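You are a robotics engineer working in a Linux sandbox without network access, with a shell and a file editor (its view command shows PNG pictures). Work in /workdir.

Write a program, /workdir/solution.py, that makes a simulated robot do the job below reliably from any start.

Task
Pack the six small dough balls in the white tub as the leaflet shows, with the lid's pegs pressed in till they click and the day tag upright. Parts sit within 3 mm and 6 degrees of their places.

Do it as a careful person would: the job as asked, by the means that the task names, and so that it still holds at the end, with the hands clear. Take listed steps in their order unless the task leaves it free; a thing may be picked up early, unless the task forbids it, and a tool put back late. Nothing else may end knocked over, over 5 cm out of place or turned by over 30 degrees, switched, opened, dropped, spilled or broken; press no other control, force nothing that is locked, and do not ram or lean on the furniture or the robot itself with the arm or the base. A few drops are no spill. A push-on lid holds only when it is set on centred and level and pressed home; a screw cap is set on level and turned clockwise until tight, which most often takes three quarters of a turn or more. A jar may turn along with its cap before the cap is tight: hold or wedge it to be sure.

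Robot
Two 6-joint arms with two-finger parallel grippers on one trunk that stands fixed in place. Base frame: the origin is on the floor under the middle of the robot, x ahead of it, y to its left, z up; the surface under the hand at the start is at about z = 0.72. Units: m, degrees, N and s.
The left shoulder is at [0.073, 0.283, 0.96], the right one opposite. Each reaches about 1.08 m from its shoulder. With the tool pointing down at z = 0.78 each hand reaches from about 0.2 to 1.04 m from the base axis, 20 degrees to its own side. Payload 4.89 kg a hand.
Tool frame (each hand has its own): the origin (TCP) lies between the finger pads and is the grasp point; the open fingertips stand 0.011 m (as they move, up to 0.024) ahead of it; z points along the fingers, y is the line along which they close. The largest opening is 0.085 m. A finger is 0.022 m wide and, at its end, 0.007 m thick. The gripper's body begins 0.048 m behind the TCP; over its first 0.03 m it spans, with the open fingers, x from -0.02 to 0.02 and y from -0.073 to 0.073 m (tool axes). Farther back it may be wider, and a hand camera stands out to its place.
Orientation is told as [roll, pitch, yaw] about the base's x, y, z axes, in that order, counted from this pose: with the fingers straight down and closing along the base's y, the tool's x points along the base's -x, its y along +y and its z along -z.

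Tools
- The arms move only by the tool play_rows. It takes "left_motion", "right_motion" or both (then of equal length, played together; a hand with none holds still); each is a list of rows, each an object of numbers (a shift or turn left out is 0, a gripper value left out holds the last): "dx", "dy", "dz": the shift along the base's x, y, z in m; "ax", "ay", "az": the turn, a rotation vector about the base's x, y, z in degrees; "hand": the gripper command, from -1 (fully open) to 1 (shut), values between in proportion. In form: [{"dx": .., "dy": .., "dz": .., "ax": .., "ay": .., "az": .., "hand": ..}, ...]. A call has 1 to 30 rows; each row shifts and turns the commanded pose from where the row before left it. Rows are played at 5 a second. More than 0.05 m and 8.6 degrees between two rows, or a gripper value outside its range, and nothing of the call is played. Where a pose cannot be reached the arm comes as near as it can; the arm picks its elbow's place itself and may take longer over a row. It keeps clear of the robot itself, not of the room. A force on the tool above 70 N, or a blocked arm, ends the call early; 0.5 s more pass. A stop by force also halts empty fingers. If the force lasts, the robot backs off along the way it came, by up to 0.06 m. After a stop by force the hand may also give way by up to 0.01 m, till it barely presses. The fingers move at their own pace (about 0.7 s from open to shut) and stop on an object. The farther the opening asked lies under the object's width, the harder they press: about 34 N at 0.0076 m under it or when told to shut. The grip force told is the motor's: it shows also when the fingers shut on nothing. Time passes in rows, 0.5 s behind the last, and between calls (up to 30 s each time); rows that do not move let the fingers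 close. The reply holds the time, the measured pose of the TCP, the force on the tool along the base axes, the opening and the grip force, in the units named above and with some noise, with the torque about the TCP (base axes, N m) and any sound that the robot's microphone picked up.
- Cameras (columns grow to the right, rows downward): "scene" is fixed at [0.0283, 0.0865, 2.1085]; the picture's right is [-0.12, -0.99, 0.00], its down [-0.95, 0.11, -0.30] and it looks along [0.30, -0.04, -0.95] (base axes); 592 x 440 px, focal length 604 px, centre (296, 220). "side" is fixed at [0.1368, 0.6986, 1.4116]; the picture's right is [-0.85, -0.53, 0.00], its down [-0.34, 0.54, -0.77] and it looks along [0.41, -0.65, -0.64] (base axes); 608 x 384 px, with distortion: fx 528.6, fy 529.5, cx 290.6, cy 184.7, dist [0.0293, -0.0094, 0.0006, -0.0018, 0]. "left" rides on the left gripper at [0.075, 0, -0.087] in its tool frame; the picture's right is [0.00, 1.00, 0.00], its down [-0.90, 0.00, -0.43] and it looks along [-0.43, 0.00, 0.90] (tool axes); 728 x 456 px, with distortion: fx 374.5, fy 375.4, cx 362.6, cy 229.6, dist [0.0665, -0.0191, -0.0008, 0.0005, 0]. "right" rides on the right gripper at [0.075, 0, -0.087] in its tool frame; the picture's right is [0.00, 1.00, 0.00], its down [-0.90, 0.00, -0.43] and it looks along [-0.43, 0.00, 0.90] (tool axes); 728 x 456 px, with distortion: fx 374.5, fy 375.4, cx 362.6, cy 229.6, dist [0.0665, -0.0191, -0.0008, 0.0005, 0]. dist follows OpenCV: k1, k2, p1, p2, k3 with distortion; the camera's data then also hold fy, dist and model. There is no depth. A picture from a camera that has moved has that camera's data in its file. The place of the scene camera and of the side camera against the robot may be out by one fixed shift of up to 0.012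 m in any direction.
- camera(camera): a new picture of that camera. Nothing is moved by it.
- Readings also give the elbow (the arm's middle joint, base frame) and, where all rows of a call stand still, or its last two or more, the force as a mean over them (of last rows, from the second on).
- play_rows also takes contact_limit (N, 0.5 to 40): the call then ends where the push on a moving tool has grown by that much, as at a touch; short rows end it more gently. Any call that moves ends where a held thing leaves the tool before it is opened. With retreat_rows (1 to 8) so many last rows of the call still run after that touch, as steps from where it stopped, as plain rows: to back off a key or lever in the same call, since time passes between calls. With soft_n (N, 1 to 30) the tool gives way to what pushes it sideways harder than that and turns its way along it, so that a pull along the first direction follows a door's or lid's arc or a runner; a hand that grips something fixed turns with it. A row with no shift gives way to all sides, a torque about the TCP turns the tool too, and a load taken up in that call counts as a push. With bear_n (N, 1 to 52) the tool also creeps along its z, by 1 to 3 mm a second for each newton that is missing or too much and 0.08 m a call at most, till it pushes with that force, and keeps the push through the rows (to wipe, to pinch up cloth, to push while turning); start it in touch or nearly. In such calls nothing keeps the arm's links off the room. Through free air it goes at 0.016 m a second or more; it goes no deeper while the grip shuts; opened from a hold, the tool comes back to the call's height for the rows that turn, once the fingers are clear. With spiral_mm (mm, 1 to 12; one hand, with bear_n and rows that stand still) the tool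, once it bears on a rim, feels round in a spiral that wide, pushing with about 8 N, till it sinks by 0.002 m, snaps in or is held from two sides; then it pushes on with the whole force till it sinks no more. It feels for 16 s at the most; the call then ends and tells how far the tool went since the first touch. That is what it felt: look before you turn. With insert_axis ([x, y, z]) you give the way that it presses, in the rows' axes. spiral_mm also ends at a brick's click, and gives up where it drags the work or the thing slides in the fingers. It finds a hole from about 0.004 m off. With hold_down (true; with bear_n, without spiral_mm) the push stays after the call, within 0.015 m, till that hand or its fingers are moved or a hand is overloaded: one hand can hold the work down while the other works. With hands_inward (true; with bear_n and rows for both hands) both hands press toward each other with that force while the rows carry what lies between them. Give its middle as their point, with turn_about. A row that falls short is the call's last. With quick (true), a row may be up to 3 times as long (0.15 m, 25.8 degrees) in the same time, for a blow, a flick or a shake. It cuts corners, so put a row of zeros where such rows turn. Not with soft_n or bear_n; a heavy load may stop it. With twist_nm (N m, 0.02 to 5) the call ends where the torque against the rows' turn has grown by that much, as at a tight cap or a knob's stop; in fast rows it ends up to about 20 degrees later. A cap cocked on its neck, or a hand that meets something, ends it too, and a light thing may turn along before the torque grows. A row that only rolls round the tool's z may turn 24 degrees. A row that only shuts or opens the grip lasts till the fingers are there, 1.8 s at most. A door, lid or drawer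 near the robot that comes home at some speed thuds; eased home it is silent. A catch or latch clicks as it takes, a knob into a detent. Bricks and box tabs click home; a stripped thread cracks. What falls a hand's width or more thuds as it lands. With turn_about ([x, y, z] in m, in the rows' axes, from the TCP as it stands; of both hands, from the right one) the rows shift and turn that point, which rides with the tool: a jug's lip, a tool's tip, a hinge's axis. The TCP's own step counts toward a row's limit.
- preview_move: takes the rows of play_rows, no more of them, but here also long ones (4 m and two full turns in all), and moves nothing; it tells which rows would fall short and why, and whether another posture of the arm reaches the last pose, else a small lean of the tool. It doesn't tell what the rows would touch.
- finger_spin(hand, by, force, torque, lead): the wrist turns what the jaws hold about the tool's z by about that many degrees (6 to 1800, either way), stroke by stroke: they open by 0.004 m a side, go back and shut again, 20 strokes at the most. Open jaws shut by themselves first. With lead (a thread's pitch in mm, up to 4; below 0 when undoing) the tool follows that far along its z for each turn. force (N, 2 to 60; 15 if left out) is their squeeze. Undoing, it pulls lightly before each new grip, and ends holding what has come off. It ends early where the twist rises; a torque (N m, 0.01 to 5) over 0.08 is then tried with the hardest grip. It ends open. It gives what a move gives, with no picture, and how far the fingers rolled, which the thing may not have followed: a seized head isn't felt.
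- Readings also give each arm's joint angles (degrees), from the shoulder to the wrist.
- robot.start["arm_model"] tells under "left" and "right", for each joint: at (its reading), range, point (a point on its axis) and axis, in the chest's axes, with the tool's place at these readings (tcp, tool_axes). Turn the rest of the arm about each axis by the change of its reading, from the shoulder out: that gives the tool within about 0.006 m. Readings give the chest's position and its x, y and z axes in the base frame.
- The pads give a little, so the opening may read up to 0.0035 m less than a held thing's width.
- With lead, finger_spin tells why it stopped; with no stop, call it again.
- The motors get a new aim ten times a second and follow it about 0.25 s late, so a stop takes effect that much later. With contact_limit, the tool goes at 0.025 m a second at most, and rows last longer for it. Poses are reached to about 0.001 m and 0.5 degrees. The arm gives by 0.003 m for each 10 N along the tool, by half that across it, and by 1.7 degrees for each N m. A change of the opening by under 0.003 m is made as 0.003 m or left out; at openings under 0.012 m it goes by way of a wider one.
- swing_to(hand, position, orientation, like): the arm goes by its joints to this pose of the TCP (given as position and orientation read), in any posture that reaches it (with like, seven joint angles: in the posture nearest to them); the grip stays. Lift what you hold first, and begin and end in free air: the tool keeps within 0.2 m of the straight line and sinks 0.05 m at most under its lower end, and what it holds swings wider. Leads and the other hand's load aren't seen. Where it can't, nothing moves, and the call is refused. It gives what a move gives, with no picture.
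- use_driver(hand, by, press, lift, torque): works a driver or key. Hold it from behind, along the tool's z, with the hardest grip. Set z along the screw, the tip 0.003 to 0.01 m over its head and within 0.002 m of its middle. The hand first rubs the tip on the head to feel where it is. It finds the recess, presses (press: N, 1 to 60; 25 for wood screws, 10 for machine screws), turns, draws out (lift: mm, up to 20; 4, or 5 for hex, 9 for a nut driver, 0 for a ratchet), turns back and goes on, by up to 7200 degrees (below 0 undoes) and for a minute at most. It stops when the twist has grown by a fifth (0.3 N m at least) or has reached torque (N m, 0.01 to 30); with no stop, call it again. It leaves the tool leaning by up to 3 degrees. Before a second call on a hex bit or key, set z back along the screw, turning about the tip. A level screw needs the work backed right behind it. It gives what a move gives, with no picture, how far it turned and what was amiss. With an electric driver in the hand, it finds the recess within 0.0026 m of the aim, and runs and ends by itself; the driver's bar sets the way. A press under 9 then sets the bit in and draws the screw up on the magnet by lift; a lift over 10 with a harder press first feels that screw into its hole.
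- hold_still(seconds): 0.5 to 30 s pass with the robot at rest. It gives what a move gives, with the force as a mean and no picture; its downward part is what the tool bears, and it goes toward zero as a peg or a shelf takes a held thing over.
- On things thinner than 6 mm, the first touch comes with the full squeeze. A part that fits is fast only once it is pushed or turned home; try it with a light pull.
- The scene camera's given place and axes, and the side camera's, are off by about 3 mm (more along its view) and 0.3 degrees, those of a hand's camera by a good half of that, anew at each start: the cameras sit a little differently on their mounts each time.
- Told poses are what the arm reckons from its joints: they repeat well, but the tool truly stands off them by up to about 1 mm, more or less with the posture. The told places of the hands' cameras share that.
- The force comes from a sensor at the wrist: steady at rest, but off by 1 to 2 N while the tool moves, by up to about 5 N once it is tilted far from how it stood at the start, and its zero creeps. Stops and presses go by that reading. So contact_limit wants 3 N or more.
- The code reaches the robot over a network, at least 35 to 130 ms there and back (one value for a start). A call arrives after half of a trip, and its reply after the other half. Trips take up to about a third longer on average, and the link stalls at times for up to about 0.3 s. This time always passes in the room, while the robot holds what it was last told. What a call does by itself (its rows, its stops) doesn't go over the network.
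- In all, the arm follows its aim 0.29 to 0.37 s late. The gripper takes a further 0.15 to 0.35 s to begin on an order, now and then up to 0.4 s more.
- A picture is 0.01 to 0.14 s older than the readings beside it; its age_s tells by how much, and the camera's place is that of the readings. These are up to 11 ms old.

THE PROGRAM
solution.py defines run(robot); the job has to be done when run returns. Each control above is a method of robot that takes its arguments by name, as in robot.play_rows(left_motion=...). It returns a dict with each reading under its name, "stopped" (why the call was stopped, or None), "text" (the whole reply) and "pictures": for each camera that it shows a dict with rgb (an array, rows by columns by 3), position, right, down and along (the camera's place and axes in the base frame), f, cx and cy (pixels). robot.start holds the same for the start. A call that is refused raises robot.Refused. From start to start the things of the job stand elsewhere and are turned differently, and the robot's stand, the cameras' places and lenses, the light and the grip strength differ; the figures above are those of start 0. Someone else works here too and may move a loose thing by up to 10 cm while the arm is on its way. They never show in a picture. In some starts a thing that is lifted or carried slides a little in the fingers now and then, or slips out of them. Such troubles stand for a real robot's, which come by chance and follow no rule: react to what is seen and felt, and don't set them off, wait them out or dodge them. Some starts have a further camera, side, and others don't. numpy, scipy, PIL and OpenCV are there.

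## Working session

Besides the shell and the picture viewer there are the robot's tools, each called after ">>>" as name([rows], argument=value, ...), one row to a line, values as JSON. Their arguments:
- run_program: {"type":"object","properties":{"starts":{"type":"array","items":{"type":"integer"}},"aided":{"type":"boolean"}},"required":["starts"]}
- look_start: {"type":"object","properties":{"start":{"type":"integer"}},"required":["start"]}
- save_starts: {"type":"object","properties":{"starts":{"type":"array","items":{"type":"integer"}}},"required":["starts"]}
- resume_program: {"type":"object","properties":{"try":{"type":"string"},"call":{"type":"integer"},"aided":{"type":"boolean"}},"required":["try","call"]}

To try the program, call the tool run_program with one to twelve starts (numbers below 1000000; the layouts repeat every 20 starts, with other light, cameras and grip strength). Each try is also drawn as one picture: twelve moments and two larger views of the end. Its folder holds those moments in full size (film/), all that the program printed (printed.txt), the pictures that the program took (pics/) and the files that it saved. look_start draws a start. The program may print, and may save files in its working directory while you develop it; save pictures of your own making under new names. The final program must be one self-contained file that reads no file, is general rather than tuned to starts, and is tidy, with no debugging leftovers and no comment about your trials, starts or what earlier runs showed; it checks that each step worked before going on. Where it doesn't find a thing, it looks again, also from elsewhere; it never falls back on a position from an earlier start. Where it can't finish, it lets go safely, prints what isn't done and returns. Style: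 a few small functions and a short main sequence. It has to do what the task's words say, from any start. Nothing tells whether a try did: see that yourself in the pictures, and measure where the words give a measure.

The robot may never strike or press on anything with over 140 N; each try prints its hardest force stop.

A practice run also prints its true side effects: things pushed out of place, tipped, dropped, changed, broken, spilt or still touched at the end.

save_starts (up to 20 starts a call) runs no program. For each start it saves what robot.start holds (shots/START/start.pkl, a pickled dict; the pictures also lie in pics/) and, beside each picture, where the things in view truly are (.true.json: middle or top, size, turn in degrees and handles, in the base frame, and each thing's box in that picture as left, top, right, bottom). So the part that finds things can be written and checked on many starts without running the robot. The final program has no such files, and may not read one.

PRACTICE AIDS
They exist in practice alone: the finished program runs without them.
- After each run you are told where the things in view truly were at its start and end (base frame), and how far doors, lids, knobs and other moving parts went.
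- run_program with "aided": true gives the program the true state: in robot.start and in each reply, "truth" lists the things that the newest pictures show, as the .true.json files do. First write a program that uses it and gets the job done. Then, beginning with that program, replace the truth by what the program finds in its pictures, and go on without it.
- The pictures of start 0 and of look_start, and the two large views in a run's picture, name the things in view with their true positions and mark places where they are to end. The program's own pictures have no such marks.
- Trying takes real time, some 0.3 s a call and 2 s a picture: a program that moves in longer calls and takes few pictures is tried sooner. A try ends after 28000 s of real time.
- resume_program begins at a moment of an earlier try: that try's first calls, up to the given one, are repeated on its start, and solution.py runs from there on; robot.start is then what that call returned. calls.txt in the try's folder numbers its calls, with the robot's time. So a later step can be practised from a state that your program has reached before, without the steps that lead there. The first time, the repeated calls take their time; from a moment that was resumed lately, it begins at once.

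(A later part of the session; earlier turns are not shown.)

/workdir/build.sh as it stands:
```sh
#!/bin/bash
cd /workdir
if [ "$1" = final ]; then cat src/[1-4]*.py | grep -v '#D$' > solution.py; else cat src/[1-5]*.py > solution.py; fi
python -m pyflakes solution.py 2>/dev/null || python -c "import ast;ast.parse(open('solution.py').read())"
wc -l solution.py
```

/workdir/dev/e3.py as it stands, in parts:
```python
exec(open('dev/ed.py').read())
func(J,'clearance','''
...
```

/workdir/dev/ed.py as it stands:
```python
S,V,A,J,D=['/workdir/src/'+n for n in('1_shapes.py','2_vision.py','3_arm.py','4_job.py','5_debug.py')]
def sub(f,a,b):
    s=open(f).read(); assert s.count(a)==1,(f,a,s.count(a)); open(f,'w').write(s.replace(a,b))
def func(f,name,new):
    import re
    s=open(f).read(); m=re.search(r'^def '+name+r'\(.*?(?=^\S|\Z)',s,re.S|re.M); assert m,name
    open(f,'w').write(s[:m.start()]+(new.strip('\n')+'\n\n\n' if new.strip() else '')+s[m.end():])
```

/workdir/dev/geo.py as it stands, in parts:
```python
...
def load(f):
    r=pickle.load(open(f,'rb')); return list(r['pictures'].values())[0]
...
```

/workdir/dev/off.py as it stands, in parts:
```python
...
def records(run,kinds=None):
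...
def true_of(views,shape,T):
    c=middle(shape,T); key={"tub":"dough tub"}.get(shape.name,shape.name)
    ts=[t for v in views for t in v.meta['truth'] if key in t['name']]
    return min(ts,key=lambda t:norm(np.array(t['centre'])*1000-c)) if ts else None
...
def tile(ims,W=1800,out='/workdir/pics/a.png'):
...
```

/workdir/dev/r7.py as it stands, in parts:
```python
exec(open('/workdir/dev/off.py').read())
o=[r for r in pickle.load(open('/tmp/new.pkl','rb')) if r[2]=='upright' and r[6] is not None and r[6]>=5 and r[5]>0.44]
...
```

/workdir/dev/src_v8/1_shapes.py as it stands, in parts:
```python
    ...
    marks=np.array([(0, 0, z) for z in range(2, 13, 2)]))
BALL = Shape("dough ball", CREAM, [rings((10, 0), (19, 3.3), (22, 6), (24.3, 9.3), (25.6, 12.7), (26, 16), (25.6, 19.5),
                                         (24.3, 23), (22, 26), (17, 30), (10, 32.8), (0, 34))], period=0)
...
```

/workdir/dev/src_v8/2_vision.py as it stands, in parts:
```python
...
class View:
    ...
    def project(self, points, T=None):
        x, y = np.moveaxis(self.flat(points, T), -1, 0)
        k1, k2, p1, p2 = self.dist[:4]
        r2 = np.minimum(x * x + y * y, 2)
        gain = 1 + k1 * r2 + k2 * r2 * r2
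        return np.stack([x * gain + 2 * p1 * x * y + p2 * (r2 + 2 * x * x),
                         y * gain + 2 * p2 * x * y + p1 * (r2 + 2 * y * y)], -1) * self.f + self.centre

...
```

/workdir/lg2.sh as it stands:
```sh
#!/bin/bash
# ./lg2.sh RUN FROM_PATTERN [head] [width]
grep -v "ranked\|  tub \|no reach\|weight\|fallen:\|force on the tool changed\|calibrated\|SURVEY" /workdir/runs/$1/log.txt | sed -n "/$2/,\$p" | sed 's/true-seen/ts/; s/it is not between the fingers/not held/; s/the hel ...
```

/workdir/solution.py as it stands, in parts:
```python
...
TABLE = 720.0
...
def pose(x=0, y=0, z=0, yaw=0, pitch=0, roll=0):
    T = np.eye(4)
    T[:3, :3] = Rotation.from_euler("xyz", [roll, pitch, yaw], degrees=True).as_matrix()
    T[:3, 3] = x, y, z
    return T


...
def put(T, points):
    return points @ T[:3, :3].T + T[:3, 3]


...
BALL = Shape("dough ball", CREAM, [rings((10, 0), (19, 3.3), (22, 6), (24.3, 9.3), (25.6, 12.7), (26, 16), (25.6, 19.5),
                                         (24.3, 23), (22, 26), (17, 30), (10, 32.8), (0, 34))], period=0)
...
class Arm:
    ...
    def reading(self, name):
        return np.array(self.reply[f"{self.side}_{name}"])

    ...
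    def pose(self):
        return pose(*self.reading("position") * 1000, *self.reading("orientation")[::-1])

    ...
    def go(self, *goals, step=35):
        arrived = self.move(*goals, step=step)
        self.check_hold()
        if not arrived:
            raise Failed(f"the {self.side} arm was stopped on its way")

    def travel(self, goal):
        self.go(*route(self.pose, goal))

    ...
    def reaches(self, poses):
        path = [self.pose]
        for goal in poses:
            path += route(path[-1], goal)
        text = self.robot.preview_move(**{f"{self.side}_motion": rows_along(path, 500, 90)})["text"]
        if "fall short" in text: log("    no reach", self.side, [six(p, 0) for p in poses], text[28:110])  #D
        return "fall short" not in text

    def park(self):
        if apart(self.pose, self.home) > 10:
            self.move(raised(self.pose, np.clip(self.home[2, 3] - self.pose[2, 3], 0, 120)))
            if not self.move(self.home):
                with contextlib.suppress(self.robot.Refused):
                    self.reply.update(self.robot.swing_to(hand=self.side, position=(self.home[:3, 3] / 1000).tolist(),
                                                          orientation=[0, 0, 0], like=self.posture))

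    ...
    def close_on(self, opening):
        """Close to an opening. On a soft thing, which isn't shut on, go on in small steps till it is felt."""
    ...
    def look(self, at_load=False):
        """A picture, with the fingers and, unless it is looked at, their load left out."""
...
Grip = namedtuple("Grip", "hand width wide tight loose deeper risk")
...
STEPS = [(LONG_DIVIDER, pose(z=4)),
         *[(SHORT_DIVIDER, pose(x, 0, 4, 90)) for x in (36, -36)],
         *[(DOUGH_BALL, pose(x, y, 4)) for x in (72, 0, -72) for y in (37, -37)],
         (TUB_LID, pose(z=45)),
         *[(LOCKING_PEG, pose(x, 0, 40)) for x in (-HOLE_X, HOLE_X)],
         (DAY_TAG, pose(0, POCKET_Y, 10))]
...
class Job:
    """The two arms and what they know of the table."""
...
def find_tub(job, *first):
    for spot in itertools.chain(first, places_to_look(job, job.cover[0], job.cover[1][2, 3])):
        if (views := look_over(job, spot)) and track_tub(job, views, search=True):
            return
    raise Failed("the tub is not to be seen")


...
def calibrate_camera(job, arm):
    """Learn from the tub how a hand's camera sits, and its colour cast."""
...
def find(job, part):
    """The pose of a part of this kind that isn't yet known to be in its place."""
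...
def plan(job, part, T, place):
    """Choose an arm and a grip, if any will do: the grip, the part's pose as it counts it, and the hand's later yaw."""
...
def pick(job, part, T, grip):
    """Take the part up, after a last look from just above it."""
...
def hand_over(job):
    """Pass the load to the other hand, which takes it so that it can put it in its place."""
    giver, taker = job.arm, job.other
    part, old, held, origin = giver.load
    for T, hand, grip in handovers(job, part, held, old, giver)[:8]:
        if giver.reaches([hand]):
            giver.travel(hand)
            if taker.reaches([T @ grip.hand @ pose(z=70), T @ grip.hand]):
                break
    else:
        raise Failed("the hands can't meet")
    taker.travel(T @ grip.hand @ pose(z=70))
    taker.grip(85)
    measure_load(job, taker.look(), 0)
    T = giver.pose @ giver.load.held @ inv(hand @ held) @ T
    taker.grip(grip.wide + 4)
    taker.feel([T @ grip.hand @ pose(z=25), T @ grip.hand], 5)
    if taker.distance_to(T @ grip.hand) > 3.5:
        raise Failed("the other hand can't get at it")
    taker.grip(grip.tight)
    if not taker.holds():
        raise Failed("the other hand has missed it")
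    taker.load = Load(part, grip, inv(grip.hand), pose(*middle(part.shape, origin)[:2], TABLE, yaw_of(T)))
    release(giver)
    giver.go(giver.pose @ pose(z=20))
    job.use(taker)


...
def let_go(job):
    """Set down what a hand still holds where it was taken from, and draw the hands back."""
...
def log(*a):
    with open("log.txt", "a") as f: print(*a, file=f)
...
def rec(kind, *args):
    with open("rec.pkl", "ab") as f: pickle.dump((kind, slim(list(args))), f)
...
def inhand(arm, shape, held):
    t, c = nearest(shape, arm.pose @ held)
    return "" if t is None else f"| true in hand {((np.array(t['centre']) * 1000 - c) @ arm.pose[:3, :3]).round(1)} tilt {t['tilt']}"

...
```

```bash
cd /workdir && cat > dev/b1.py <<'E'
exec(open('/workdir/dev/off.py').read())
import sys
ims=[]
for run in sys.argv[1:]:
    n=0
    for k,a in records(run,['inspect']):
        views,shape,T=a
        if shape.name!='dough ball': continue
        t=true_of(views,shape,T)
        if t is None or (t['tilt']<5 and n>0): continue
        n+=1
        if n>4: break
        print(run,t)
        for v in views:
            c=v.project(np.array(t['centre'])*1000); x,y=(c-80).astype(int).clip(0)
            im=cv2.resize(v.rgb[y:y+160,x:x+160,::-1],None,fx=2.5,fy=2.5,interpolation=cv2.INTER_CUBIC)[::-1,::-1].copy()
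            cv2.putText(im,f"{run} {t['tilt']}",(4,14),0,.5,(0,0,255),1); ims.append(im)
tile(ims,1620)
E
python dev/b1.py 034_start204
```

```text
034_start204 {'name': 'small dough ball', 'centre': [0.38, 0.317, 0.741], 'size': [0.052, 0.052, 0.034], 'yaw': -174.0, 'tilt': 0, 'foot_top_z': [0.724, 0.757]}
034_start204 {'name': 'small dough ball', 'centre': [0.276, 0.12, 0.74], 'size': [0.052, 0.052, 0.034], 'yaw': 82.0, 'tilt': 144, 'foot_top_z': [0.707, 0.772]}
034_start204 {'name': 'small dough ball', 'centre': [0.411, -0.074, 0.744], 'size': [0.052, 0.052, 0.034], 'yaw': 84.0, 'tilt': 144, 'foot_top_z': [0.711, 0.776]}
034_start204 {'name': 'small dough ball', 'centre': [0.412, -0.074, 0.744], 'size': [0.052, 0.052, 0.034], 'yaw': 84.0, 'tilt': 144, 'foot_top_z': [0.711, 0.776]}
```

View /workdir/pics/a.png

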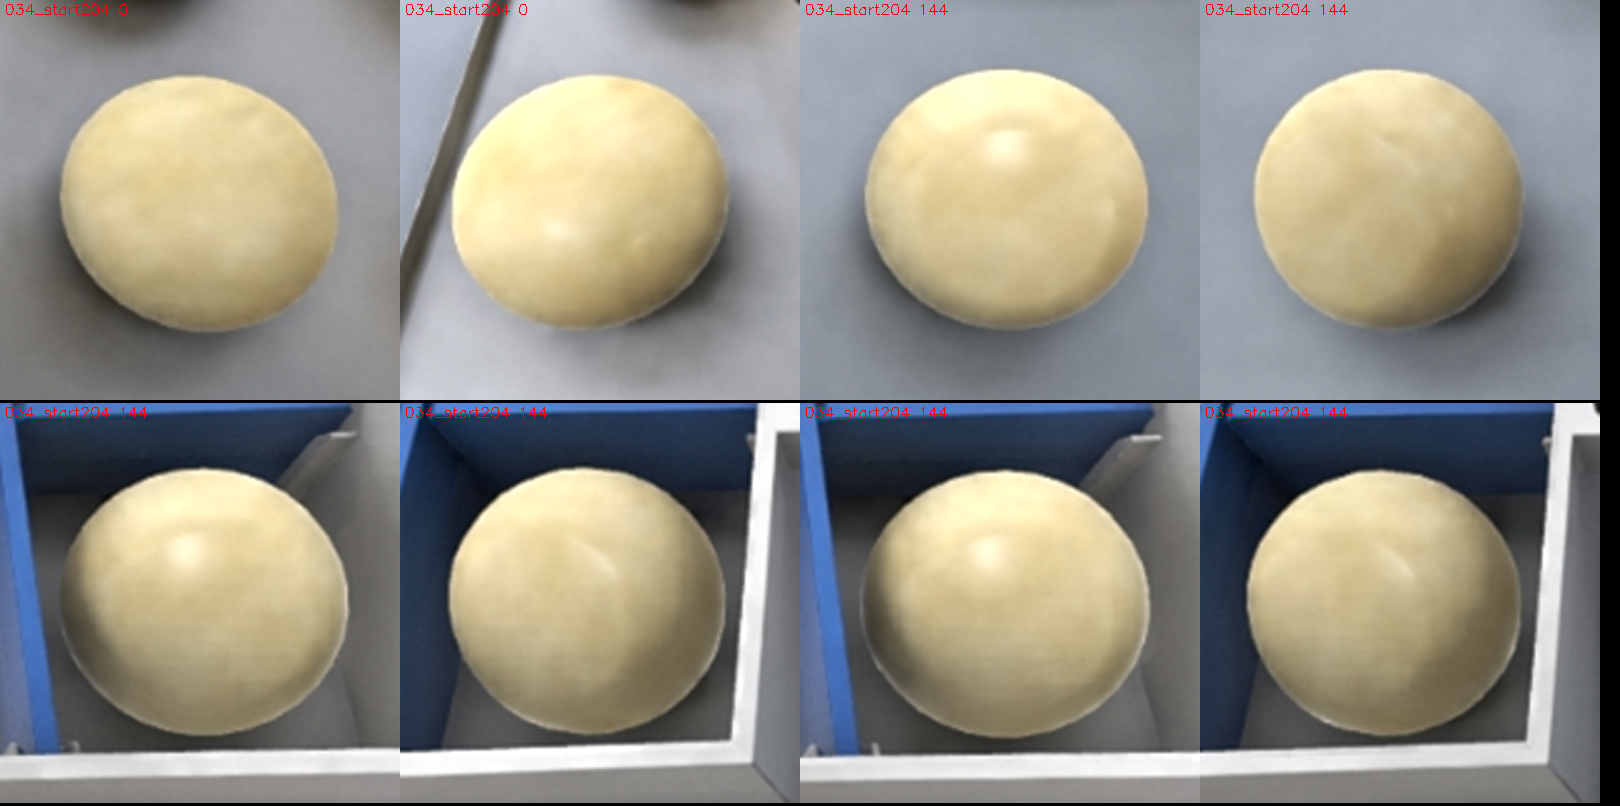

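```bash
cd /workdir && cat > /tmp/exp.py <<'E'

UPSIDE_DOWN = Grip(pose(0, 0, 1, 45, 0, 180), 45, 64, 45, 54, 0, 0)
def side_looks(job, label):
    arm, other = job.arm, job.other
    for yaw in (0, 90 * other.sign):
        arm.travel(pose(*job.tub[:2, 3], TABLE + 180, yaw))
        point = put(arm.pose, np.array([0, 0, -33]))
        other.grip(85)
        views = []
        for lift in (0, 18, -18):
            beside = pose(*point, -90 * other.sign) @ pose(-150, 0, 54 + lift, 0, -65)
            if other.reaches([beside]):
                other.travel(beside) if not views else other.go(beside)
                views.append(other.look())
        other.go(other.home)
        rec("ballside", views, arm.pose, arm.gap, label, yaw)
        log("side", label, yaw, len(views), inhand(arm, BALL, arm.load.held))
def run(robot):
    job = Job(robot)
    find_tub(job)
    for arm in (job.other, job.arm):
        calibrate_camera(job, arm)
    part, place = STEPS[3]
    try:
        T = find(job, part)
        grip, P, yaw = plan(job, part, T, place)
        pick(job, part, P, grip)
        for label in ("up", "down"):
            side_looks(job, label)
            job.arm.load = job.arm.load._replace(grip=UPSIDE_DOWN, held=job.arm.load.held @ pose(0, 0, 34, 0, 0, 180))
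            hand_over(job)
            log("handed", job.arm.gap, job.arm.reading("grip_force"), job.arm.reply["clock"])
        side_looks(job, "up2")
        job.arm.load = job.arm.load._replace(origin=P)
    except Failed as e:
        print(e)
    let_go(job)
    for arm in job.arms: arm.park()
E
python - <<'E'
exec(open('dev/ed.py').read())
sub(J,"    taker.grip(grip.tight)\n","    taker.close_on(grip.tight)\n")
E
./build.sh; cat /tmp/exp.py >> solution.py
```

```text
1524 solution.py
```

>>> run_program(starts=[220,221,222,223,224,225], aided=true)

```text
start 220: the program ran to its end; ended at 185 s after 112 calls; force stops 0; side effects: none; picture: runs/035_start220/film.png
truly, at the start (base frame, m): white dough tub middle [0.534, -0.037, 0.746], turned -93.0 degrees; long divider middle [0.393, -0.035, 0.743], turned -91.0 degrees; short divider middle [0.357, -0.034, 0.743], turned -91.0 degrees; short divider middle [0.321, -0.034, 0.743], turned -91.0 degrees; small dough ball middle [0.374, 0.264, 0.741], turned 86.0 degrees; small dough ball middle [0.369, 0.184, 0.741], turned 136.0 degrees; small dough ball middle [0.454, 0.258, 0.741], turned -174.0 degrees; small dough ball middle [0.449, 0.178, 0.741], turned -124.0 degrees; small dough ball middle [0.534, 0.253, 0.741], turned -74.0 degrees; small dough ball middle [0.528, 0.173, 0.741], turned -24.0 degrees; blue tub lid middle [0.48, -0.286, 0.736], turned -2.0 degrees; yellow day tag middle [0.286, -0.299, 0.748], turned -86.0 degrees; red locking peg middle [0.279, -0.202, 0.741], turned 94.0 degrees; red locking peg middle [0.282, -0.245, 0.741], turned 94.0 degrees; rice dough plug middle [0.625, 0.595, 0.737], turned 90.0 degrees; oiled steel tray middle [0.451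, 0.218, 0.724], turned -94.0 degrees
truly, at the end (base frame, m): white dough tub middle [0.534, -0.037, 0.746], turned -93.0 degrees; long divider middle [0.39, -0.032, 0.743], turned -88.0 degrees; short divider middle [0.354, -0.034, 0.743], turned -87.0 degrees; short divider middle [0.318, -0.035, 0.743], turned -87.0 degrees; small dough ball middle [0.425, 0.285, 0.741], turned 78.0 degrees; small dough ball middle [0.41, 0.207, 0.741], turned 128.0 degrees; small dough ball middle [0.617, 0.265, 0.741], turned -179.0 degrees; small dough ball middle [0.488, 0.191, 0.741], turned -132.0 degrees; small dough ball middle [0.437, 0.12, 0.74], turned -28.0 degrees; small dough ball middle [0.567, 0.174, 0.741], turned -32.0 degrees; blue tub lid middle [0.48, -0.286, 0.736], turned -2.0 degrees; yellow day tag middle [0.286, -0.299, 0.748], turned -86.0 degrees; red locking peg middle [0.279, -0.202, 0.741], turned 94.0 degrees; red locking peg middle [0.282, -0.245, 0.741], turned 94.0 degrees; brown takeaway box left back ear middle [0.417, -0.639, 0.721], turned to 0.0 degrees (shut 90.0, open 0.0); brown takeaway box left lid wing middle [0.428, -0.532, 0.721], turned to 0.0 degrees (shut 90.0, open 0.0)
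truly, parts that move: brown takeaway box left back ear turns from 90 (shut) to 0 (open) degrees: 0 at the start, 0 to 0 on the way, 0 at the end; brown takeaway box left lid wing turns from 90 (shut) to 0 (open) degrees: 0 at the start, 0 to 0 on the way, 0 at the end
the left arm was stopped on its way

start 221: the program ran to its end; ended at 194 s after 112 calls; force stops 0; side effects: none; picture: runs/035_start221/film.png
truly, at the start (base frame, m): white dough tub middle [0.668, -0.076, 0.746], turned -96.0 degrees; long divider middle [0.512, -0.093, 0.743], turned -81.0 degrees; short divider middle [0.476, -0.098, 0.743], turned -81.0 degrees; short divider middle [0.44, -0.104, 0.743], turned -81.0 degrees; small dough ball middle [0.504, 0.255, 0.741], turned 79.0 degrees; small dough ball middle [0.489, 0.176, 0.741], turned 129.0 degrees; small dough ball middle [0.583, 0.24, 0.741], turned 179.0 degrees; small dough ball middle [0.568, 0.162, 0.741], turned -131.0 degrees; small dough ball middle [0.661, 0.225, 0.741], turned -81.0 degrees; small dough ball middle [0.646, 0.147, 0.741], turned -31.0 degrees; blue tub lid middle [0.638, -0.32, 0.736], turned 1.0 degrees; yellow day tag middle [0.456, -0.37, 0.748], turned -89.0 degrees; red locking peg middle [0.455, -0.273, 0.741], turned 91.0 degrees; red locking peg middle [0.456, -0.316, 0.741], turned 91.0 degrees; brown takeaway box lid flap middle [0.69, -0.487, 0.721], turned to 0.0 degrees (shut 90.0, open 0.0); oiled steel tray middle [0.575, 0.201, 0.724], turned -101.0 degrees
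truly, at the end (base frame, m): white dough tub middle [0.668, -0.076, 0.746], turned -96.0 degrees; long divider middle [0.512, -0.093, 0.743], turned -81.0 degrees; short divider middle [0.476, -0.098, 0.743], turned -81.0 degrees; short divider middle [0.44, -0.104, 0.743], turned -81.0 degrees; small dough ball middle [0.505, 0.255, 0.741], turned 79.0 degrees; small dough ball middle [0.49, 0.176, 0.741], turned 129.0 degrees; small dough ball middle [0.662, 0.199, 0.741], turned 139.0 degrees; small dough ball middle [0.536, 0.104, 0.74], turned 137.0 degrees; small dough ball middle [0.726, 0.187, 0.737], turned -69.0 degrees; small dough ball middle [0.647, 0.147, 0.741], turned -31.0 degrees; blue tub lid middle [0.638, -0.32, 0.736], turned 1.0 degrees; yellow day tag middle [0.456, -0.37, 0.748], turned -89.0 degrees; red locking peg middle [0.455, -0.273, 0.741], turned 91.0 degrees; red locking peg middle [0.456, -0.316, 0.741], turned 91.0 degrees; brown takeaway box left lid wing middle [0.578, -0.582, 0.721], turned to 0.0 degrees (shut 90.0, open 0.0); brown takeaway box left back ear middle [0.567, -0.689, 0.721], turned to 0.0 degrees (shut 90.0, open 0.0)
truly, parts that move: brown takeaway box lid flap turns from 90 (shut) to 0 (open) degrees: 0 at the start, 0 to 0 on the way, 0 at the end; brown takeaway box left lid wing turns from 90 (shut) to 0 (open) degrees: 0 at the start, 0 to 0 on the way, 0 at the end; brown takeaway box left back ear turns from 90 (shut) to 0 (open) degrees: 0 at the start, 0 to 0 on the way, 0 at the end
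the left arm was stopped on its way

start 222: the program ran to its end; ended at 351 s after 152 calls; force stops 0; side effects: db ball4 broken; picture: runs/035_start222/film.png
truly, at the start (base frame, m): white dough tub middle [0.465, -0.004, 0.746], turned -86.0 degrees; long divider middle [0.332, 0.014, 0.743], turned -86.0 degrees; short divider middle [0.296, 0.012, 0.743], turned -86.0 degrees; short divider middle [0.261, 0.01, 0.743], turned -86.0 degrees; small dough ball middle [0.275, 0.29, 0.741], turned 122.0 degrees; small dough ball middle [0.317, 0.222, 0.741], turned 172.0 degrees; small dough ball middle [0.343, 0.332, 0.741], turned -138.0 degrees; small dough ball middle [0.385, 0.264, 0.741], turned -88.0 degrees; small dough ball middle [0.411, 0.374, 0.741], turned -38.0 degrees; small dough ball middle [0.453, 0.306, 0.741], turned 12.0 degrees; blue tub lid middle [0.434, -0.247, 0.736], turned -3.0 degrees; yellow day tag middle [0.239, -0.233, 0.748], turned -87.0 degrees; red locking peg middle [0.234, -0.136, 0.741], turned 93.0 degrees; red locking peg middle [0.236, -0.179, 0.741], turned 93.0 degrees; leaflet middle [0.733, 0.096, 0.841], turned -97.0 degrees; oiled steel tray middle [0.364, 0.298, 0.724], turned -58.0 degrees
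truly, at the end (base frame, m): white dough tub middle [0.465, -0.004, 0.746], turned -86.0 degrees; long divider middle [0.332, 0.014, 0.743], turned -86.0 degrees; short divider middle [0.296, 0.012, 0.743], turned -86.0 degrees; short divider middle [0.261, 0.01, 0.743], turned -86.0 degrees; small dough ball middle [0.275, 0.29, 0.741], turned 122.0 degrees; small dough ball middle [0.317, 0.222, 0.741], turned 172.0 degrees; small dough ball middle [0.384, 0.312, 0.744], turned 123.0 degrees; small dough ball middle [0.384, 0.264, 0.741], turned -88.0 degrees; small dough ball middle [0.418, 0.373, 0.739], turned -38.0 degrees; small dough ball middle [0.468, 0.317, 0.741], turned 12.0 degrees; blue tub lid middle [0.434, -0.247, 0.736], turned -3.0 degrees; yellow day tag middle [0.239, -0.233, 0.748], turned -87.0 degrees; red locking peg middle [0.234, -0.136, 0.741], turned 93.0 degrees; red locking peg middle [0.236, -0.179, 0.741], turned 93.0 degrees; brown takeaway box back wall middle [0.49, -0.588, 0.721], turned to -0.0 degrees (shut 90.0, open 0.0); brown takeaway box left back ear middle [0.367, -0.589, 0.721], turned to 0.0 degrees (shut 90.0, open 0.0)
truly, parts that move: brown takeaway box back wall turns from 90 (shut) to 0 (open) degrees: -0 at the start, -0 to -0 on the way, -0 at the end; brown takeaway box left back ear turns from 90 (shut) to 0 (open) degrees: 0 at the start, 0 to 0 on the way, 0 at the end
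the left arm was stopped on its way

start 223: the program ran to its end; ended at 198 s after 112 calls; force stops 1, the hardest at 84 N; side effects: none; picture: runs/035_start223/film.png
truly, at the start (base frame, m): white dough tub middle [0.567, 0.01, 0.746], turned -95.0 degrees; long divider middle [0.416, 0.064, 0.743], turned -89.0 degrees; short divider middle [0.38, 0.063, 0.743], turned -89.0 degrees; short divider middle [0.344, 0.063, 0.743], turned -89.0 degrees; small dough ball middle [0.452, 0.345, 0.741], turned 79.0 degrees; small dough ball middle [0.437, 0.267, 0.741], turned 129.0 degrees; small dough ball middle [0.53, 0.33, 0.741], turned 179.0 degrees; small dough ball middle [0.515, 0.252, 0.741], turned -131.0 degrees; small dough ball middle [0.609, 0.315, 0.741], turned -81.0 degrees; small dough ball middle [0.594, 0.237, 0.741], turned -31.0 degrees; blue tub lid middle [0.544, -0.241, 0.736], turned -5.0 degrees; yellow day tag middle [0.359, -0.28, 0.748], turned -76.0 degrees; red locking peg middle [0.336, -0.186, 0.741], turned 104.0 degrees; red locking peg middle [0.346, -0.228, 0.741], turned 104.0 degrees; oiled steel tray middle [0.523, 0.291, 0.724], turned -101.0 degrees; rice dough plug middle [0.675, 0.645, 0.737], turned 90.0 degrees
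truly, at the end (base frame, m): white dough tub middle [0.567, 0.01, 0.746], turned -95.0 degrees; long divider middle [0.416, 0.064, 0.743], turned -89.0 degrees; short divider middle [0.38, 0.063, 0.743], turned -89.0 degrees; short divider middle [0.344, 0.063, 0.743], turned -89.0 degrees; small dough ball middle [0.452, 0.345, 0.741], turned 79.0 degrees; small dough ball middle [0.438, 0.267, 0.741], turned 130.0 degrees; small dough ball middle [0.557, 0.238, 0.749], turned -160.0 degrees; small dough ball middle [0.514, 0.253, 0.741], turned -130.0 degrees; small dough ball middle [0.609, 0.315, 0.741], turned -81.0 degrees; small dough ball middle [0.604, 0.247, 0.741], turned -33.0 degrees; blue tub lid middle [0.544, -0.241, 0.736], turned -5.0 degrees; yellow day tag middle [0.359, -0.28, 0.748], turned -76.0 degrees; red locking peg middle [0.336, -0.186, 0.741], turned 104.0 degrees; red locking peg middle [0.346, -0.228, 0.741], turned 104.0 degrees; brown takeaway box left back ear middle [0.467, -0.589, 0.721], turned to 0.0 degrees (shut 90.0, open 0.0); brown takeaway box left side middle [0.467, -0.697, 0.721], turned to 0.0 degrees (shut 90.0, open 0.0)
truly, parts that move: brown takeaway box left back ear turns from 90 (shut) to 0 (open) degrees: 0 at the start, 0 to 0 on the way, 0 at the end; brown takeaway box left side turns from 90 (shut) to 0 (open) degrees: 0 at the start, 0 to 0 on the way, 0 at the end
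the left arm was stopped on its way

start 224: the program ran to its end; ended at 338 s after 141 calls; force stops 0; side effects: none; picture: runs/035_start224/film.png
truly, at the start (base frame, m): white dough tub middle [0.439, 0.0, 0.746], turned -89.0 degrees; long divider middle [0.314, -0.042, 0.743], turned -90.0 degrees; short divider middle [0.279, -0.041, 0.743], turned -90.0 degrees; short divider middle [0.243, -0.041, 0.743], turned -90.0 degrees; small dough ball middle [0.301, 0.323, 0.741], turned 86.0 degrees; small dough ball middle [0.295, 0.243, 0.741], turned 136.0 degrees; small dough ball middle [0.38, 0.317, 0.741], turned -174.0 degrees; small dough ball middle [0.375, 0.238, 0.741], turned -124.0 degrees; small dough ball middle [0.46, 0.312, 0.741], turned -74.0 degrees; small dough ball middle [0.455, 0.232, 0.741], turned -24.0 degrees; blue tub lid middle [0.478, -0.243, 0.736], turned 0.0 degrees; yellow day tag middle [0.278, -0.28, 0.748], turned -84.0 degrees; red locking peg middle [0.267, -0.183, 0.741], turned 96.0 degrees; red locking peg middle [0.272, -0.226, 0.741], turned 96.0 degrees; leaflet middle [0.688, 0.107, 0.841], turned -84.0 degrees; brown takeaway box lid flap middle [0.49, -0.387, 0.721], turned to 0.0 degrees (shut 90.0, open 0.0)
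truly, at the end (base frame, m): white dough tub middle [0.439, -0.001, 0.746], turned -88.0 degrees; long divider middle [0.314, -0.042, 0.743], turned -90.0 degrees; short divider middle [0.279, -0.041, 0.743], turned -90.0 degrees; short divider middle [0.243, -0.041, 0.743], turned -90.0 degrees; small dough ball middle [0.301, 0.323, 0.741], turned 86.0 degrees; small dough ball middle [0.295, 0.243, 0.741], turned 136.0 degrees; small dough ball middle [0.38, 0.317, 0.741], turned -174.0 degrees; small dough ball middle [0.47, 0.146, 0.737], turned -74.0 degrees; small dough ball middle [0.46, 0.312, 0.741], turned -74.0 degrees; small dough ball middle [0.455, 0.232, 0.741], turned -24.0 degrees; blue tub lid middle [0.478, -0.243, 0.736], turned 0.0 degrees; yellow day tag middle [0.278, -0.28, 0.748], turned -84.0 degrees; red locking peg middle [0.267, -0.183, 0.741], turned 96.0 degrees; red locking peg middle [0.272, -0.226, 0.741], turned 96.0 degrees; brown takeaway box back wall middle [0.49, -0.588, 0.721], turned to -0.0 degrees (shut 90.0, open 0.0); brown takeaway box left back ear middle [0.367, -0.589, 0.721], turned to 0.0 degrees (shut 90.0, open 0.0)
truly, parts that move: brown takeaway box lid flap turns from 90 (shut) to 0 (open) degrees: 0 at the start, 0 to 0 on the way, 0 at the end; brown takeaway box back wall turns from 90 (shut) to 0 (open) degrees: -0 at the start, -0 to -0 on the way, -0 at the end; brown takeaway box left back ear turns from 90 (shut) to 0 (open) degrees: 0 at the start, 0 to 0 on the way, 0 at the end
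the right arm was stopped on its way

start 225: the program ran to its end; ended at 216 s after 123 calls; force stops 0; side effects: none; picture: runs/035_start225/film.png
truly, at the start (base frame, m): white dough tub middle [0.553, -0.075, 0.746], turned -94.0 degrees; long divider middle [0.41, -0.069, 0.743], turned -92.0 degrees; short divider middle [0.374, -0.068, 0.743], turned -92.0 degrees; short divider middle [0.338, -0.067, 0.743], turned -92.0 degrees; small dough ball middle [0.422, 0.212, 0.741], turned 121.0 degrees; small dough ball middle [0.463, 0.144, 0.741], turned 171.0 degrees; small dough ball middle [0.49, 0.253, 0.741], turned -139.0 degrees; small dough ball middle [0.532, 0.185, 0.741], turned -89.0 degrees; small dough ball middle [0.559, 0.295, 0.741], turned -39.0 degrees; small dough ball middle [0.6, 0.226, 0.741], turned 11.0 degrees; blue tub lid middle [0.606, -0.331, 0.736], turned -5.0 degrees; yellow day tag middle [0.355, -0.316, 0.748], turned -90.0 degrees; red locking peg middle [0.355, -0.219, 0.741], turned 90.0 degrees; red locking peg middle [0.355, -0.262, 0.741], turned 90.0 degrees; oiled steel tray middle [0.511, 0.219, 0.724], turned -59.0 degrees; brown takeaway box lid flap middle [0.59, -0.487, 0.721], turned to 0.0 degrees (shut 90.0, open 0.0)
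truly, at the end (base frame, m): white dough tub middle [0.553, -0.075, 0.746], turned -94.0 degrees; long divider middle [0.41, -0.069, 0.743], turned -91.0 degrees; short divider middle [0.374, -0.068, 0.743], turned -91.0 degrees; short divider middle [0.338, -0.067, 0.743], turned -91.0 degrees; small dough ball middle [0.428, 0.216, 0.741], turned 120.0 degrees; small dough ball middle [0.442, 0.004, 0.743], turned -53.0 degrees; small dough ball middle [0.575, 0.24, 0.741], turned -161.0 degrees; small dough ball middle [0.537, 0.188, 0.741], turned -90.0 degrees; small dough ball middle [0.59, 0.301, 0.741], turned -45.0 degrees; small dough ball middle [0.622, 0.221, 0.741], turned 19.0 degrees; blue tub lid middle [0.606, -0.331, 0.736], turned -5.0 degrees; yellow day tag middle [0.355, -0.316, 0.748], turned -90.0 degrees; red locking peg middle [0.355, -0.219, 0.741], turned 90.0 degrees; red locking peg middle [0.355, -0.262, 0.741], turned 90.0 degrees; brown takeaway box left lid wing middle [0.478, -0.582, 0.721], turned to 0.0 degrees (shut 90.0, open 0.0); brown takeaway box left back ear middle [0.467, -0.689, 0.721], turned to 0.0 degrees (shut 90.0, open 0.0)
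truly, parts that move: brown takeaway box lid flap turns from 90 (shut) to 0 (open) degrees: 0 at the start, 0 to 0 on the way, 0 at the end; brown takeaway box left lid wing turns from 90 (shut) to 0 (open) degrees: 0 at the start, 0 to 0 on the way, 0 at the end; brown takeaway box left back ear turns from 90 (shut) to 0 (open) degrees: 0 at the start, 0 to 0 on the way, 0 at the end
the right arm was stopped on its way
```

```bash
cd /workdir && for s in 220 221 222 223 224 225; do echo == $s; ./lg2.sh 035_start$s "gripped" 14 210; done
```

```text
== 220
  gripped 45 44.6 5.2 [-0.5  0.4  3.7]
side up 0 3 | true in hand [-0.   0.8 -0.6] tilt 0
side up -90 3 | true in hand [-0.1  0.1  0.1] tilt 0
    ! left row 3 (left hand): the arm was blocked; the commanded pose  [] [484 14.4 883 -2.6 -73.3 -87.1] [ 2.9  1.2 -2.2] 44.6
    ! left row 2 (left hand): the arm was blocked (forearm on somethin [] [484.6 17.5 884 -3.3 -72.2 -89] [ 2.7  0.7 -1.9] 44.6
    ! left row 2 (left hand): the arm was blocked; the commanded pose  [] [484.2 17.7 884.7 -3.3 -72 -89.5] [ 2.9  1.1 -2.4] 44.6
    ! left row 3 (left hand): the arm was blocked (forearm on somethin [] [483.4 18.2 897.2 -3.5 -71.5 -90.3] [ 2.6  1.7 -2.3] 44.6
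    ! left row 4 (left hand): the arm was blocked; the commanded pose  [] [484.5 26.3 892.1 -6.5 -68.9 -93.5] [ 2.6  1.6 -2.1] 44.6
    ! left row 4 (left hand): the arm was blocked (forearm on somethin [] [483.8 28.4 893.3 -8.4 -68.1 -94] [ 2.7  1.7 -2.7] 44.6
    ! left row 2 (left hand): the arm was blocked (forearm on somethin [] [483.3 29.3 893.7 -9.1 -68 -94.1] [ 3.2  1.7 -2.7] 44.6
    ! left row 4 (left hand): the arm was blocked; the commanded pose  [] [482.6 30.5 894.6 -9.8 -67.4 -94.6] [ 2.8  1.4 -2.2] 44.6
    ! left row 2 (left hand): the arm was blocked (forearm on somethin [] [481.6 32 894.9 -11.1 -67.2 -94.6] [ 3.   1.4 -2.1] 44.6
    ! left row 4 (left hand): the arm was blocked; the commanded pose  [] [482.3 33.5 896.1 -11.9 -66.5 -95.3] [ 2.2  1.7 -2.1] 44.6
    ! left row 2 (left hand): the arm was blocked (forearm on somethin [] [482.3 34.8 896.7 -12.7 -66.4 -95.7] [ 2.3  1.8 -2.6] 44.6
== 221
  gripped 45 46.4 4.1 [-0.5  0.1  2.4]
side up 0 3 | true in hand [ 0.1  0.5 -0. ] tilt 0
side up -90 3 | true in hand [ 0.8  0.5 -0. ] tilt 0
    ! left row 3 (left hand): the arm was blocked; the commanded pose  [] [616.9 15.5 882.5 -2.5 -74.3 -87.4] [-0.2  0.9 -1.1] 46.4
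    ! left row 3 (left hand): the arm was blocked (forearm on somethin [] [616.3 16.7 898.8 -3.3 -73.3 -90.3] [ 0.6  0.1 -1.2] 46.4
    ! left row 4 (left hand): the arm was blocked (forearm on somethin [] [614.4 24.3 893 -9.3 -69.6 -94.3] [-0.2 -0.4 -1.1] 46.4
    ! left row 2 (left hand): the arm was blocked (forearm on somethin [] [614.1 26.2 893.9 -11.7 -68.6 -94.8] [ 0.  -0.5 -1.2] 46.4
    ! left row 3 (left hand): the arm was blocked (forearm on somethin [] [613.3 29.2 895.3 -14.3 -67.5 -95.6] [ 0.  -0.7 -1.9] 46.4
    ! left row 4 (left hand): the arm was blocked (forearm on somethin [] [613.5 31.2 896.2 -16.3 -66.8 -96.1] [ 0.2 -0.9 -1.9] 46.4
    ! left row 2 (left hand): the arm was blocked (forearm on somethin [] [613.8 32.2 897.2 -17.1 -66.7 -96.7] [-0.3 -0.6 -1.8] 46.4
    ! left row 3 (left hand): the arm was blocked; the commanded pose  [] [613.8 34 897.8 -18.4 -66.2 -97] [-0.1 -0.9 -2. ] 46.4
    ! left row 2 (left hand): the arm was blocked (forearm on somethin [] [613.7 35.7 898.5 -19.4 -65.8 -97.4] [ 0.2 -1.  -2. ] 46.4
    ! left row 5 (left hand): the arm was blocked (forearm on somethin [] [614.4 38.9 900.6 -21.4 -64.9 -98.6] [-0.3 -1.2 -1.9] 46.4
    ! left row 2 (left hand): the arm was blocked (forearm on somethin [] [614 40.4 901.4 -22.3 -64.6 -99] [-0.4 -1.2 -1.8] 46.4
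== 222
  gripped 45 45.0 5.1 [-0.8 -0.6  4. ]
side up 0 3 | true in hand [ 0.3  0.4 -0.3] tilt 1
side up -90 3 | true in hand [-0.6  0.5  0.1] tilt 0
    ! left row 30 (left hand): the arm was blocked; the commanded pose [] [470.6 16.4 894.9 -3.2 -44.4 -86.5] [-1.5 -3.9  1. ] 45.0
    ! left  ['left hand out of reach, approached as far as the arm can: row 1 (row 1: joint 5 at its end (1 is at '] [390.3 215.1 868 -48 -16.7 79.6] [ 0.3  0.2 -1.1] 45.0
    ! left  ['left hand out of reach, approached as far as the arm can: row 1 (row 1: joint 5 at its end (1 is at '] [390.9 216.6 866.7 -48.7 -16.3 80.2] [ 0.7  0.8 -2. ] 45.0
    ! left  ['left hand out of reach, approached as far as the arm can: row 1 (row 1: joint 5 at its end (1 is at '] [391.2 219.8 864.5 -49.3 -16.4 80.7] [ 0.1  0.5 -2. ] 45.0
    ! left  ['left hand out of reach, approached as far as the arm can: row 1 (row 1: joint 5 at its end (1 is at '] [391.2 219.8 864.5 -49.3 -16.4 80.7] [ 0.5  0.2 -2.4] 45.0
    ! left  ['left hand out of reach, approached as far as the arm can: row 1 (row 1: joint 5 at its end (1 is at '] [391.2 219.8 864.5 -49.3 -16.4 80.7] [ 0.6  0.6 -2.5] 45.0
    ! left  ['left hand out of reach, approached as far as the arm can: row 1 (row 1: joint 5 at its end (1 is at '] [391.2 219.8 864.5 -49.3 -16.4 80.7] [ 0.3  0.4 -2.3] 45.0
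    ! left  ['left hand out of reach, approached as far as the arm can: row 1 (row 1: joint 5 at its end (1 is at '] [391.2 219.8 864.5 -49.3 -16.4 80.7] [ 0.4  0.4 -2.2] 45.0
== 223
  gripped 45 46.4 4.1 [ 0.2 -0.3  2.9]
side up 0 3 | true in hand [ 0.4 -0.2 -0.3] tilt 0
side up -90 3 | true in hand [ 0.2  0.3 -0.2] tilt 0
    ! left row 30 (left hand): the arm was blocked (forearm on somethi [] [521.3 14.4 883.9 -4.7 -58 -84.6] [ 5.   0.2 -0.1] 46.4
    ! left  ["left hand out of reach, approached as far as the arm can: row 1 (row 1: the arm can't take that pose"] [521.2 17.8 883.6 -5.1 -57.5 -85.6] [ 4.2  0.3 -1.3] 46.4
    ! left  ["left hand out of reach, approached as far as the arm can: row 1 (row 1: the arm can't take that pose"] [520.6 18.3 882.6 -5.1 -57.1 -86.5] [ 4.3  0.5 -0.5] 46.4
    ! left row 7 (left hand): the force on the tool passed its limit a [] [523.2 138.7 846.3 -43.1 -43 -113.3] [-1.  -1.1 -7. ] 44.9
    ! left row 5 (left hand): the arm was blocked (hand on something o [] [529.7 151.6 849.7 -48.1 -42.7 -116.2] [ 1.5  3.2 -0.5] 45.6
    ! left row 3 (left hand): the arm was blocked (hand on something o [] [532.8 157.3 867 -48.9 -40.8 -118.1] [ 0.4  2.1 -2.4] 46.0
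    ! left row 5 (left hand): the arm was blocked (hand on something o [] [532.6 162.5 863.3 -50 -39.6 -119.8] [ 0.1  2.  -2.7] 46.0
    ! left row 3 (left hand): the arm was blocked (hand on something o [] [535.6 168.7 879.7 -51.2 -38.7 -120.9] [ 0.1  2.6 -2.8] 46.0
    ! left row 10 (left hand): the arm was blocked (hand on something  [] [539 179.3 879.7 -53.5 -36.7 -123.6] [ 0.1  2.4 -3. ] 46.0
    ! left row 3 (left hand): the arm was blocked (hand on something o [] [542 186.2 884 -55.1 -35.7 -124.4] [ 0.3  2.4 -2.5] 46.0
    ! left row 6 (left hand): the arm was blocked (hand on something o [] [544.8 193.1 899.1 -55.9 -34.8 -125.5] [ 0.1  2.8 -3. ] 46.0
== 224
  gripped 45 46.4 3.5 [0.2 0.8 3. ]
side up 0 3 | true in hand [ 0.1  0.3 -0.4] tilt 1
side up -90 3 | true in hand [0.8 0.2 0.3] tilt 0
  in hand 2.7 [ 0.  -0.  -1.7] 2.2 0.51 | true in hand [ 0.1 -0.3 -0.5] tilt 88
    ! right  ["right hand out of reach, approached as far as the arm can: row 3 (row 3: the arm can't take that pos"] [468.1 -61 878.9 0.1 45.7 91.7] [1.6 1.3 0.2] 68.4
    ! left  ['left hand out of reach, approached as far as the arm can: row 2 (row 2: the arm would meet the robot'] [412.8 148.4 861.7 -63.4 -16.8 70.7] [-0.7 -0.7 -1. ] 46.4
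    ! left  ['left hand out of reach, approached as far as the arm can: row 1 (row 1: the arm would meet the robot'] [412.7 148.4 861.6 -63.4 -16.8 70.7] [-1.2 -0.5 -0.9] 46.4
    ! left  ['left hand out of reach, approached as far as the arm can: row 1 (row 1: the arm would meet the robot'] [412.7 148.4 861.6 -63.4 -16.8 70.7] [-0.8 -0.7 -1.2] 46.4
    ! left  ['left hand out of reach, approached as far as the arm can: row 1 (row 1: the arm would meet the robot'] [412.7 148.4 861.6 -63.4 -16.8 70.7] [-0.8 -0.8 -1. ] 46.4
    ! left  ['left hand out of reach, approached as far as the arm can: row 1 (row 1: the arm would meet the robot'] [412.7 148.4 861.6 -63.4 -16.8 70.7] [-0.8 -0.5 -0.9] 46.4
    ! left  ['left hand out of reach, approached as far as the arm can: row 1 (row 1: the arm would meet the robot'] [412.7 148.4 861.6 -63.4 -16.8 70.7] [-0.6 -0.5 -1. ] 46.4
    ! left  ['left hand out of reach, approached as far as the arm can: row 1 (row 1: the arm would meet the robot'] [412.7 148.4 861.6 -63.4 -16.8 70.7] [-1.1 -0.5 -0.8] 46.4
== 225
  gripped 45 46.0 3.1 [-0.1  0.6  2.7]
side up 0 3 | true in hand [ 0.5  0.7 -0.1] tilt 1
side up -90 3 | true in hand [-0.8  0.5 -0.2] tilt 0
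  in hand 1.6 [-0.1  0.  -0.5] 2.3 0.47 | true in hand [-0.1  0.9 -0.6] tilt 89
    ! right  ["right hand out of reach, approached as far as the arm can: row 3 (row 3: the arm can't take that pos"] [501.3 -61.5 878.5 0.4 45.3 91.5] [-5.9 -2.1 -0.5] 68.4
    ! left row 2 (left hand): the arm was blocked; the commanded pose  [] [501.8 16.1 880.9 -2.5 -44 -89.2] [-3.1 -4.6  1.8] 46.0
    ! left row 2 (left hand): the arm was blocked (forearm on somethin [] [499.5 16.4 882.1 -3.2 -43.8 -89.8] [-2.7 -4.5  1.5] 46.0
    ! left row 3 (left hand): the arm was blocked (forearm on somethin [] [498 16.2 894.4 -3.6 -43.7 -90.1] [-2.7 -4.6  0.8] 46.0
    ! left row 3 (left hand): the arm was blocked (forearm on somethin [] [496.1 20.2 891.2 -6.8 -42.4 -92.8] [-2.9 -4.9  1.5] 46.0
    ! left row 3 (left hand): the arm was blocked (forearm on somethin [] [494.3 21 892.5 -7.6 -42.2 -93.1] [-2.7 -4.9  1.2] 46.0
    ! left row 2 (left hand): the arm was blocked (forearm on somethin [] [494 22 894.8 -8.3 -42.1 -93.9] [-2.7 -4.8  0.9] 46.0
    ! left row 3 (left hand): the arm was blocked (forearm on somethin [] [492.9 23.1 896.3 -8.9 -42 -94.4] [-3.  -5.   0.9] 46.0
    ! left row 2 (left hand): the arm was blocked (forearm on somethin [] [493.2 23.7 896.8 -9.4 -41.9 -94.5] [-2.7 -4.7  1. ] 46.0
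    ! left row 3 (left hand): the arm was blocked (forearm on somethin [] [491.7 24.9 898.1 -10 -42 -94.9] [-2.7 -5.2  1.1] 46.0
```

View /workdir/runs/035_start223/film.png

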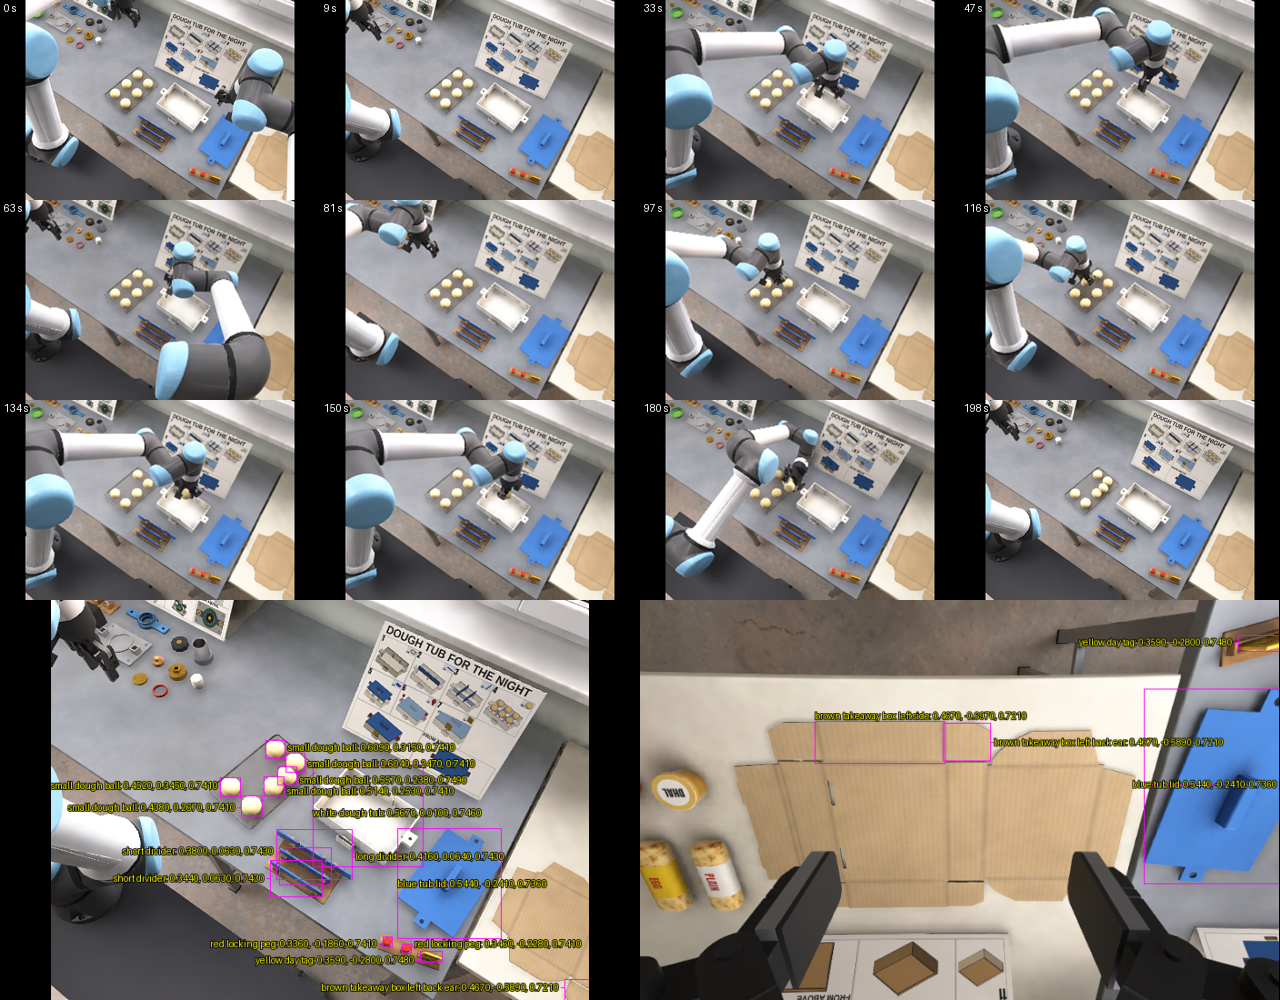

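```bash
cd /workdir && cat > dev/b2.py <<'E'
exec(open('/workdir/dev/off.py').read())
import sys
ims=[]
for run in sys.argv[1:]:
    for k,a in records(run,['ballside']):
        views,hand,gap,label,yaw=a
        for v in views[:2]:
            c=v.project(put(hand,np.array([0,0,-16.]))); x,y=(c-(90,70)).astype(int).clip(0)
            im=cv2.resize(v.rgb[y:y+140,x:x+180,::-1],None,fx=2.2,fy=2.2,interpolation=cv2.INTER_CUBIC)[::-1,::-1].copy()
            cv2.putText(im,f"{run} {label} {yaw}",(4,14),0,.5,(0,0,255),1); ims.append(im)
tile(ims,1600)
E
python dev/b2.py 035_start22{0,1,2,3,4}
cat > dev/b3.py <<'E'
import pickle,glob,numpy as np,collections
for f in sorted(glob.glob('/workdir/runs/0[23]*/rec.pkl')):
    out=[]
    with open(f,'rb') as fh:
        while True:
            try: k,a=pickle.load(fh)
            except Exception: break
            if k=='slide': out.append((a[1][1][:5],int(np.degrees(np.arccos(a[2][2,2].clip(-1,1))))))
    if any(t>52 for _,t in out): print(f.split('/')[3],[o for o in out if o[1]>52])
E
python dev/b3.py; grep -l "forearm\|blocked" runs/0[23]*/log.txt
```

```text
023_start33 [('short', 67)]
024_start15 [('dough', 88)]
024_start17 [('dough', 85), ('dough', 64), ('dough', 74), ('dough', 83)]
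024_start18 [('dough', 85), ('dough', 86)]
026_start1 [('peg', 67)]
026_start9 [('peg', 55)]
029_start101 [('long ', 67), ('long ', 67)]
033_start17 [('long ', 67), ('long ', 74), ('peg', 54)]
034_start208 [('peg', 67)]
035_start224 [('dough', 88)]
035_start225 [('dough', 88)]
runs/024_start15/log.txt
runs/024_start17/log.txt
runs/035_start220/log.txt
runs/035_start221/log.txt
runs/035_start222/log.txt
runs/035_start223/log.txt
runs/035_start225/log.txt
```

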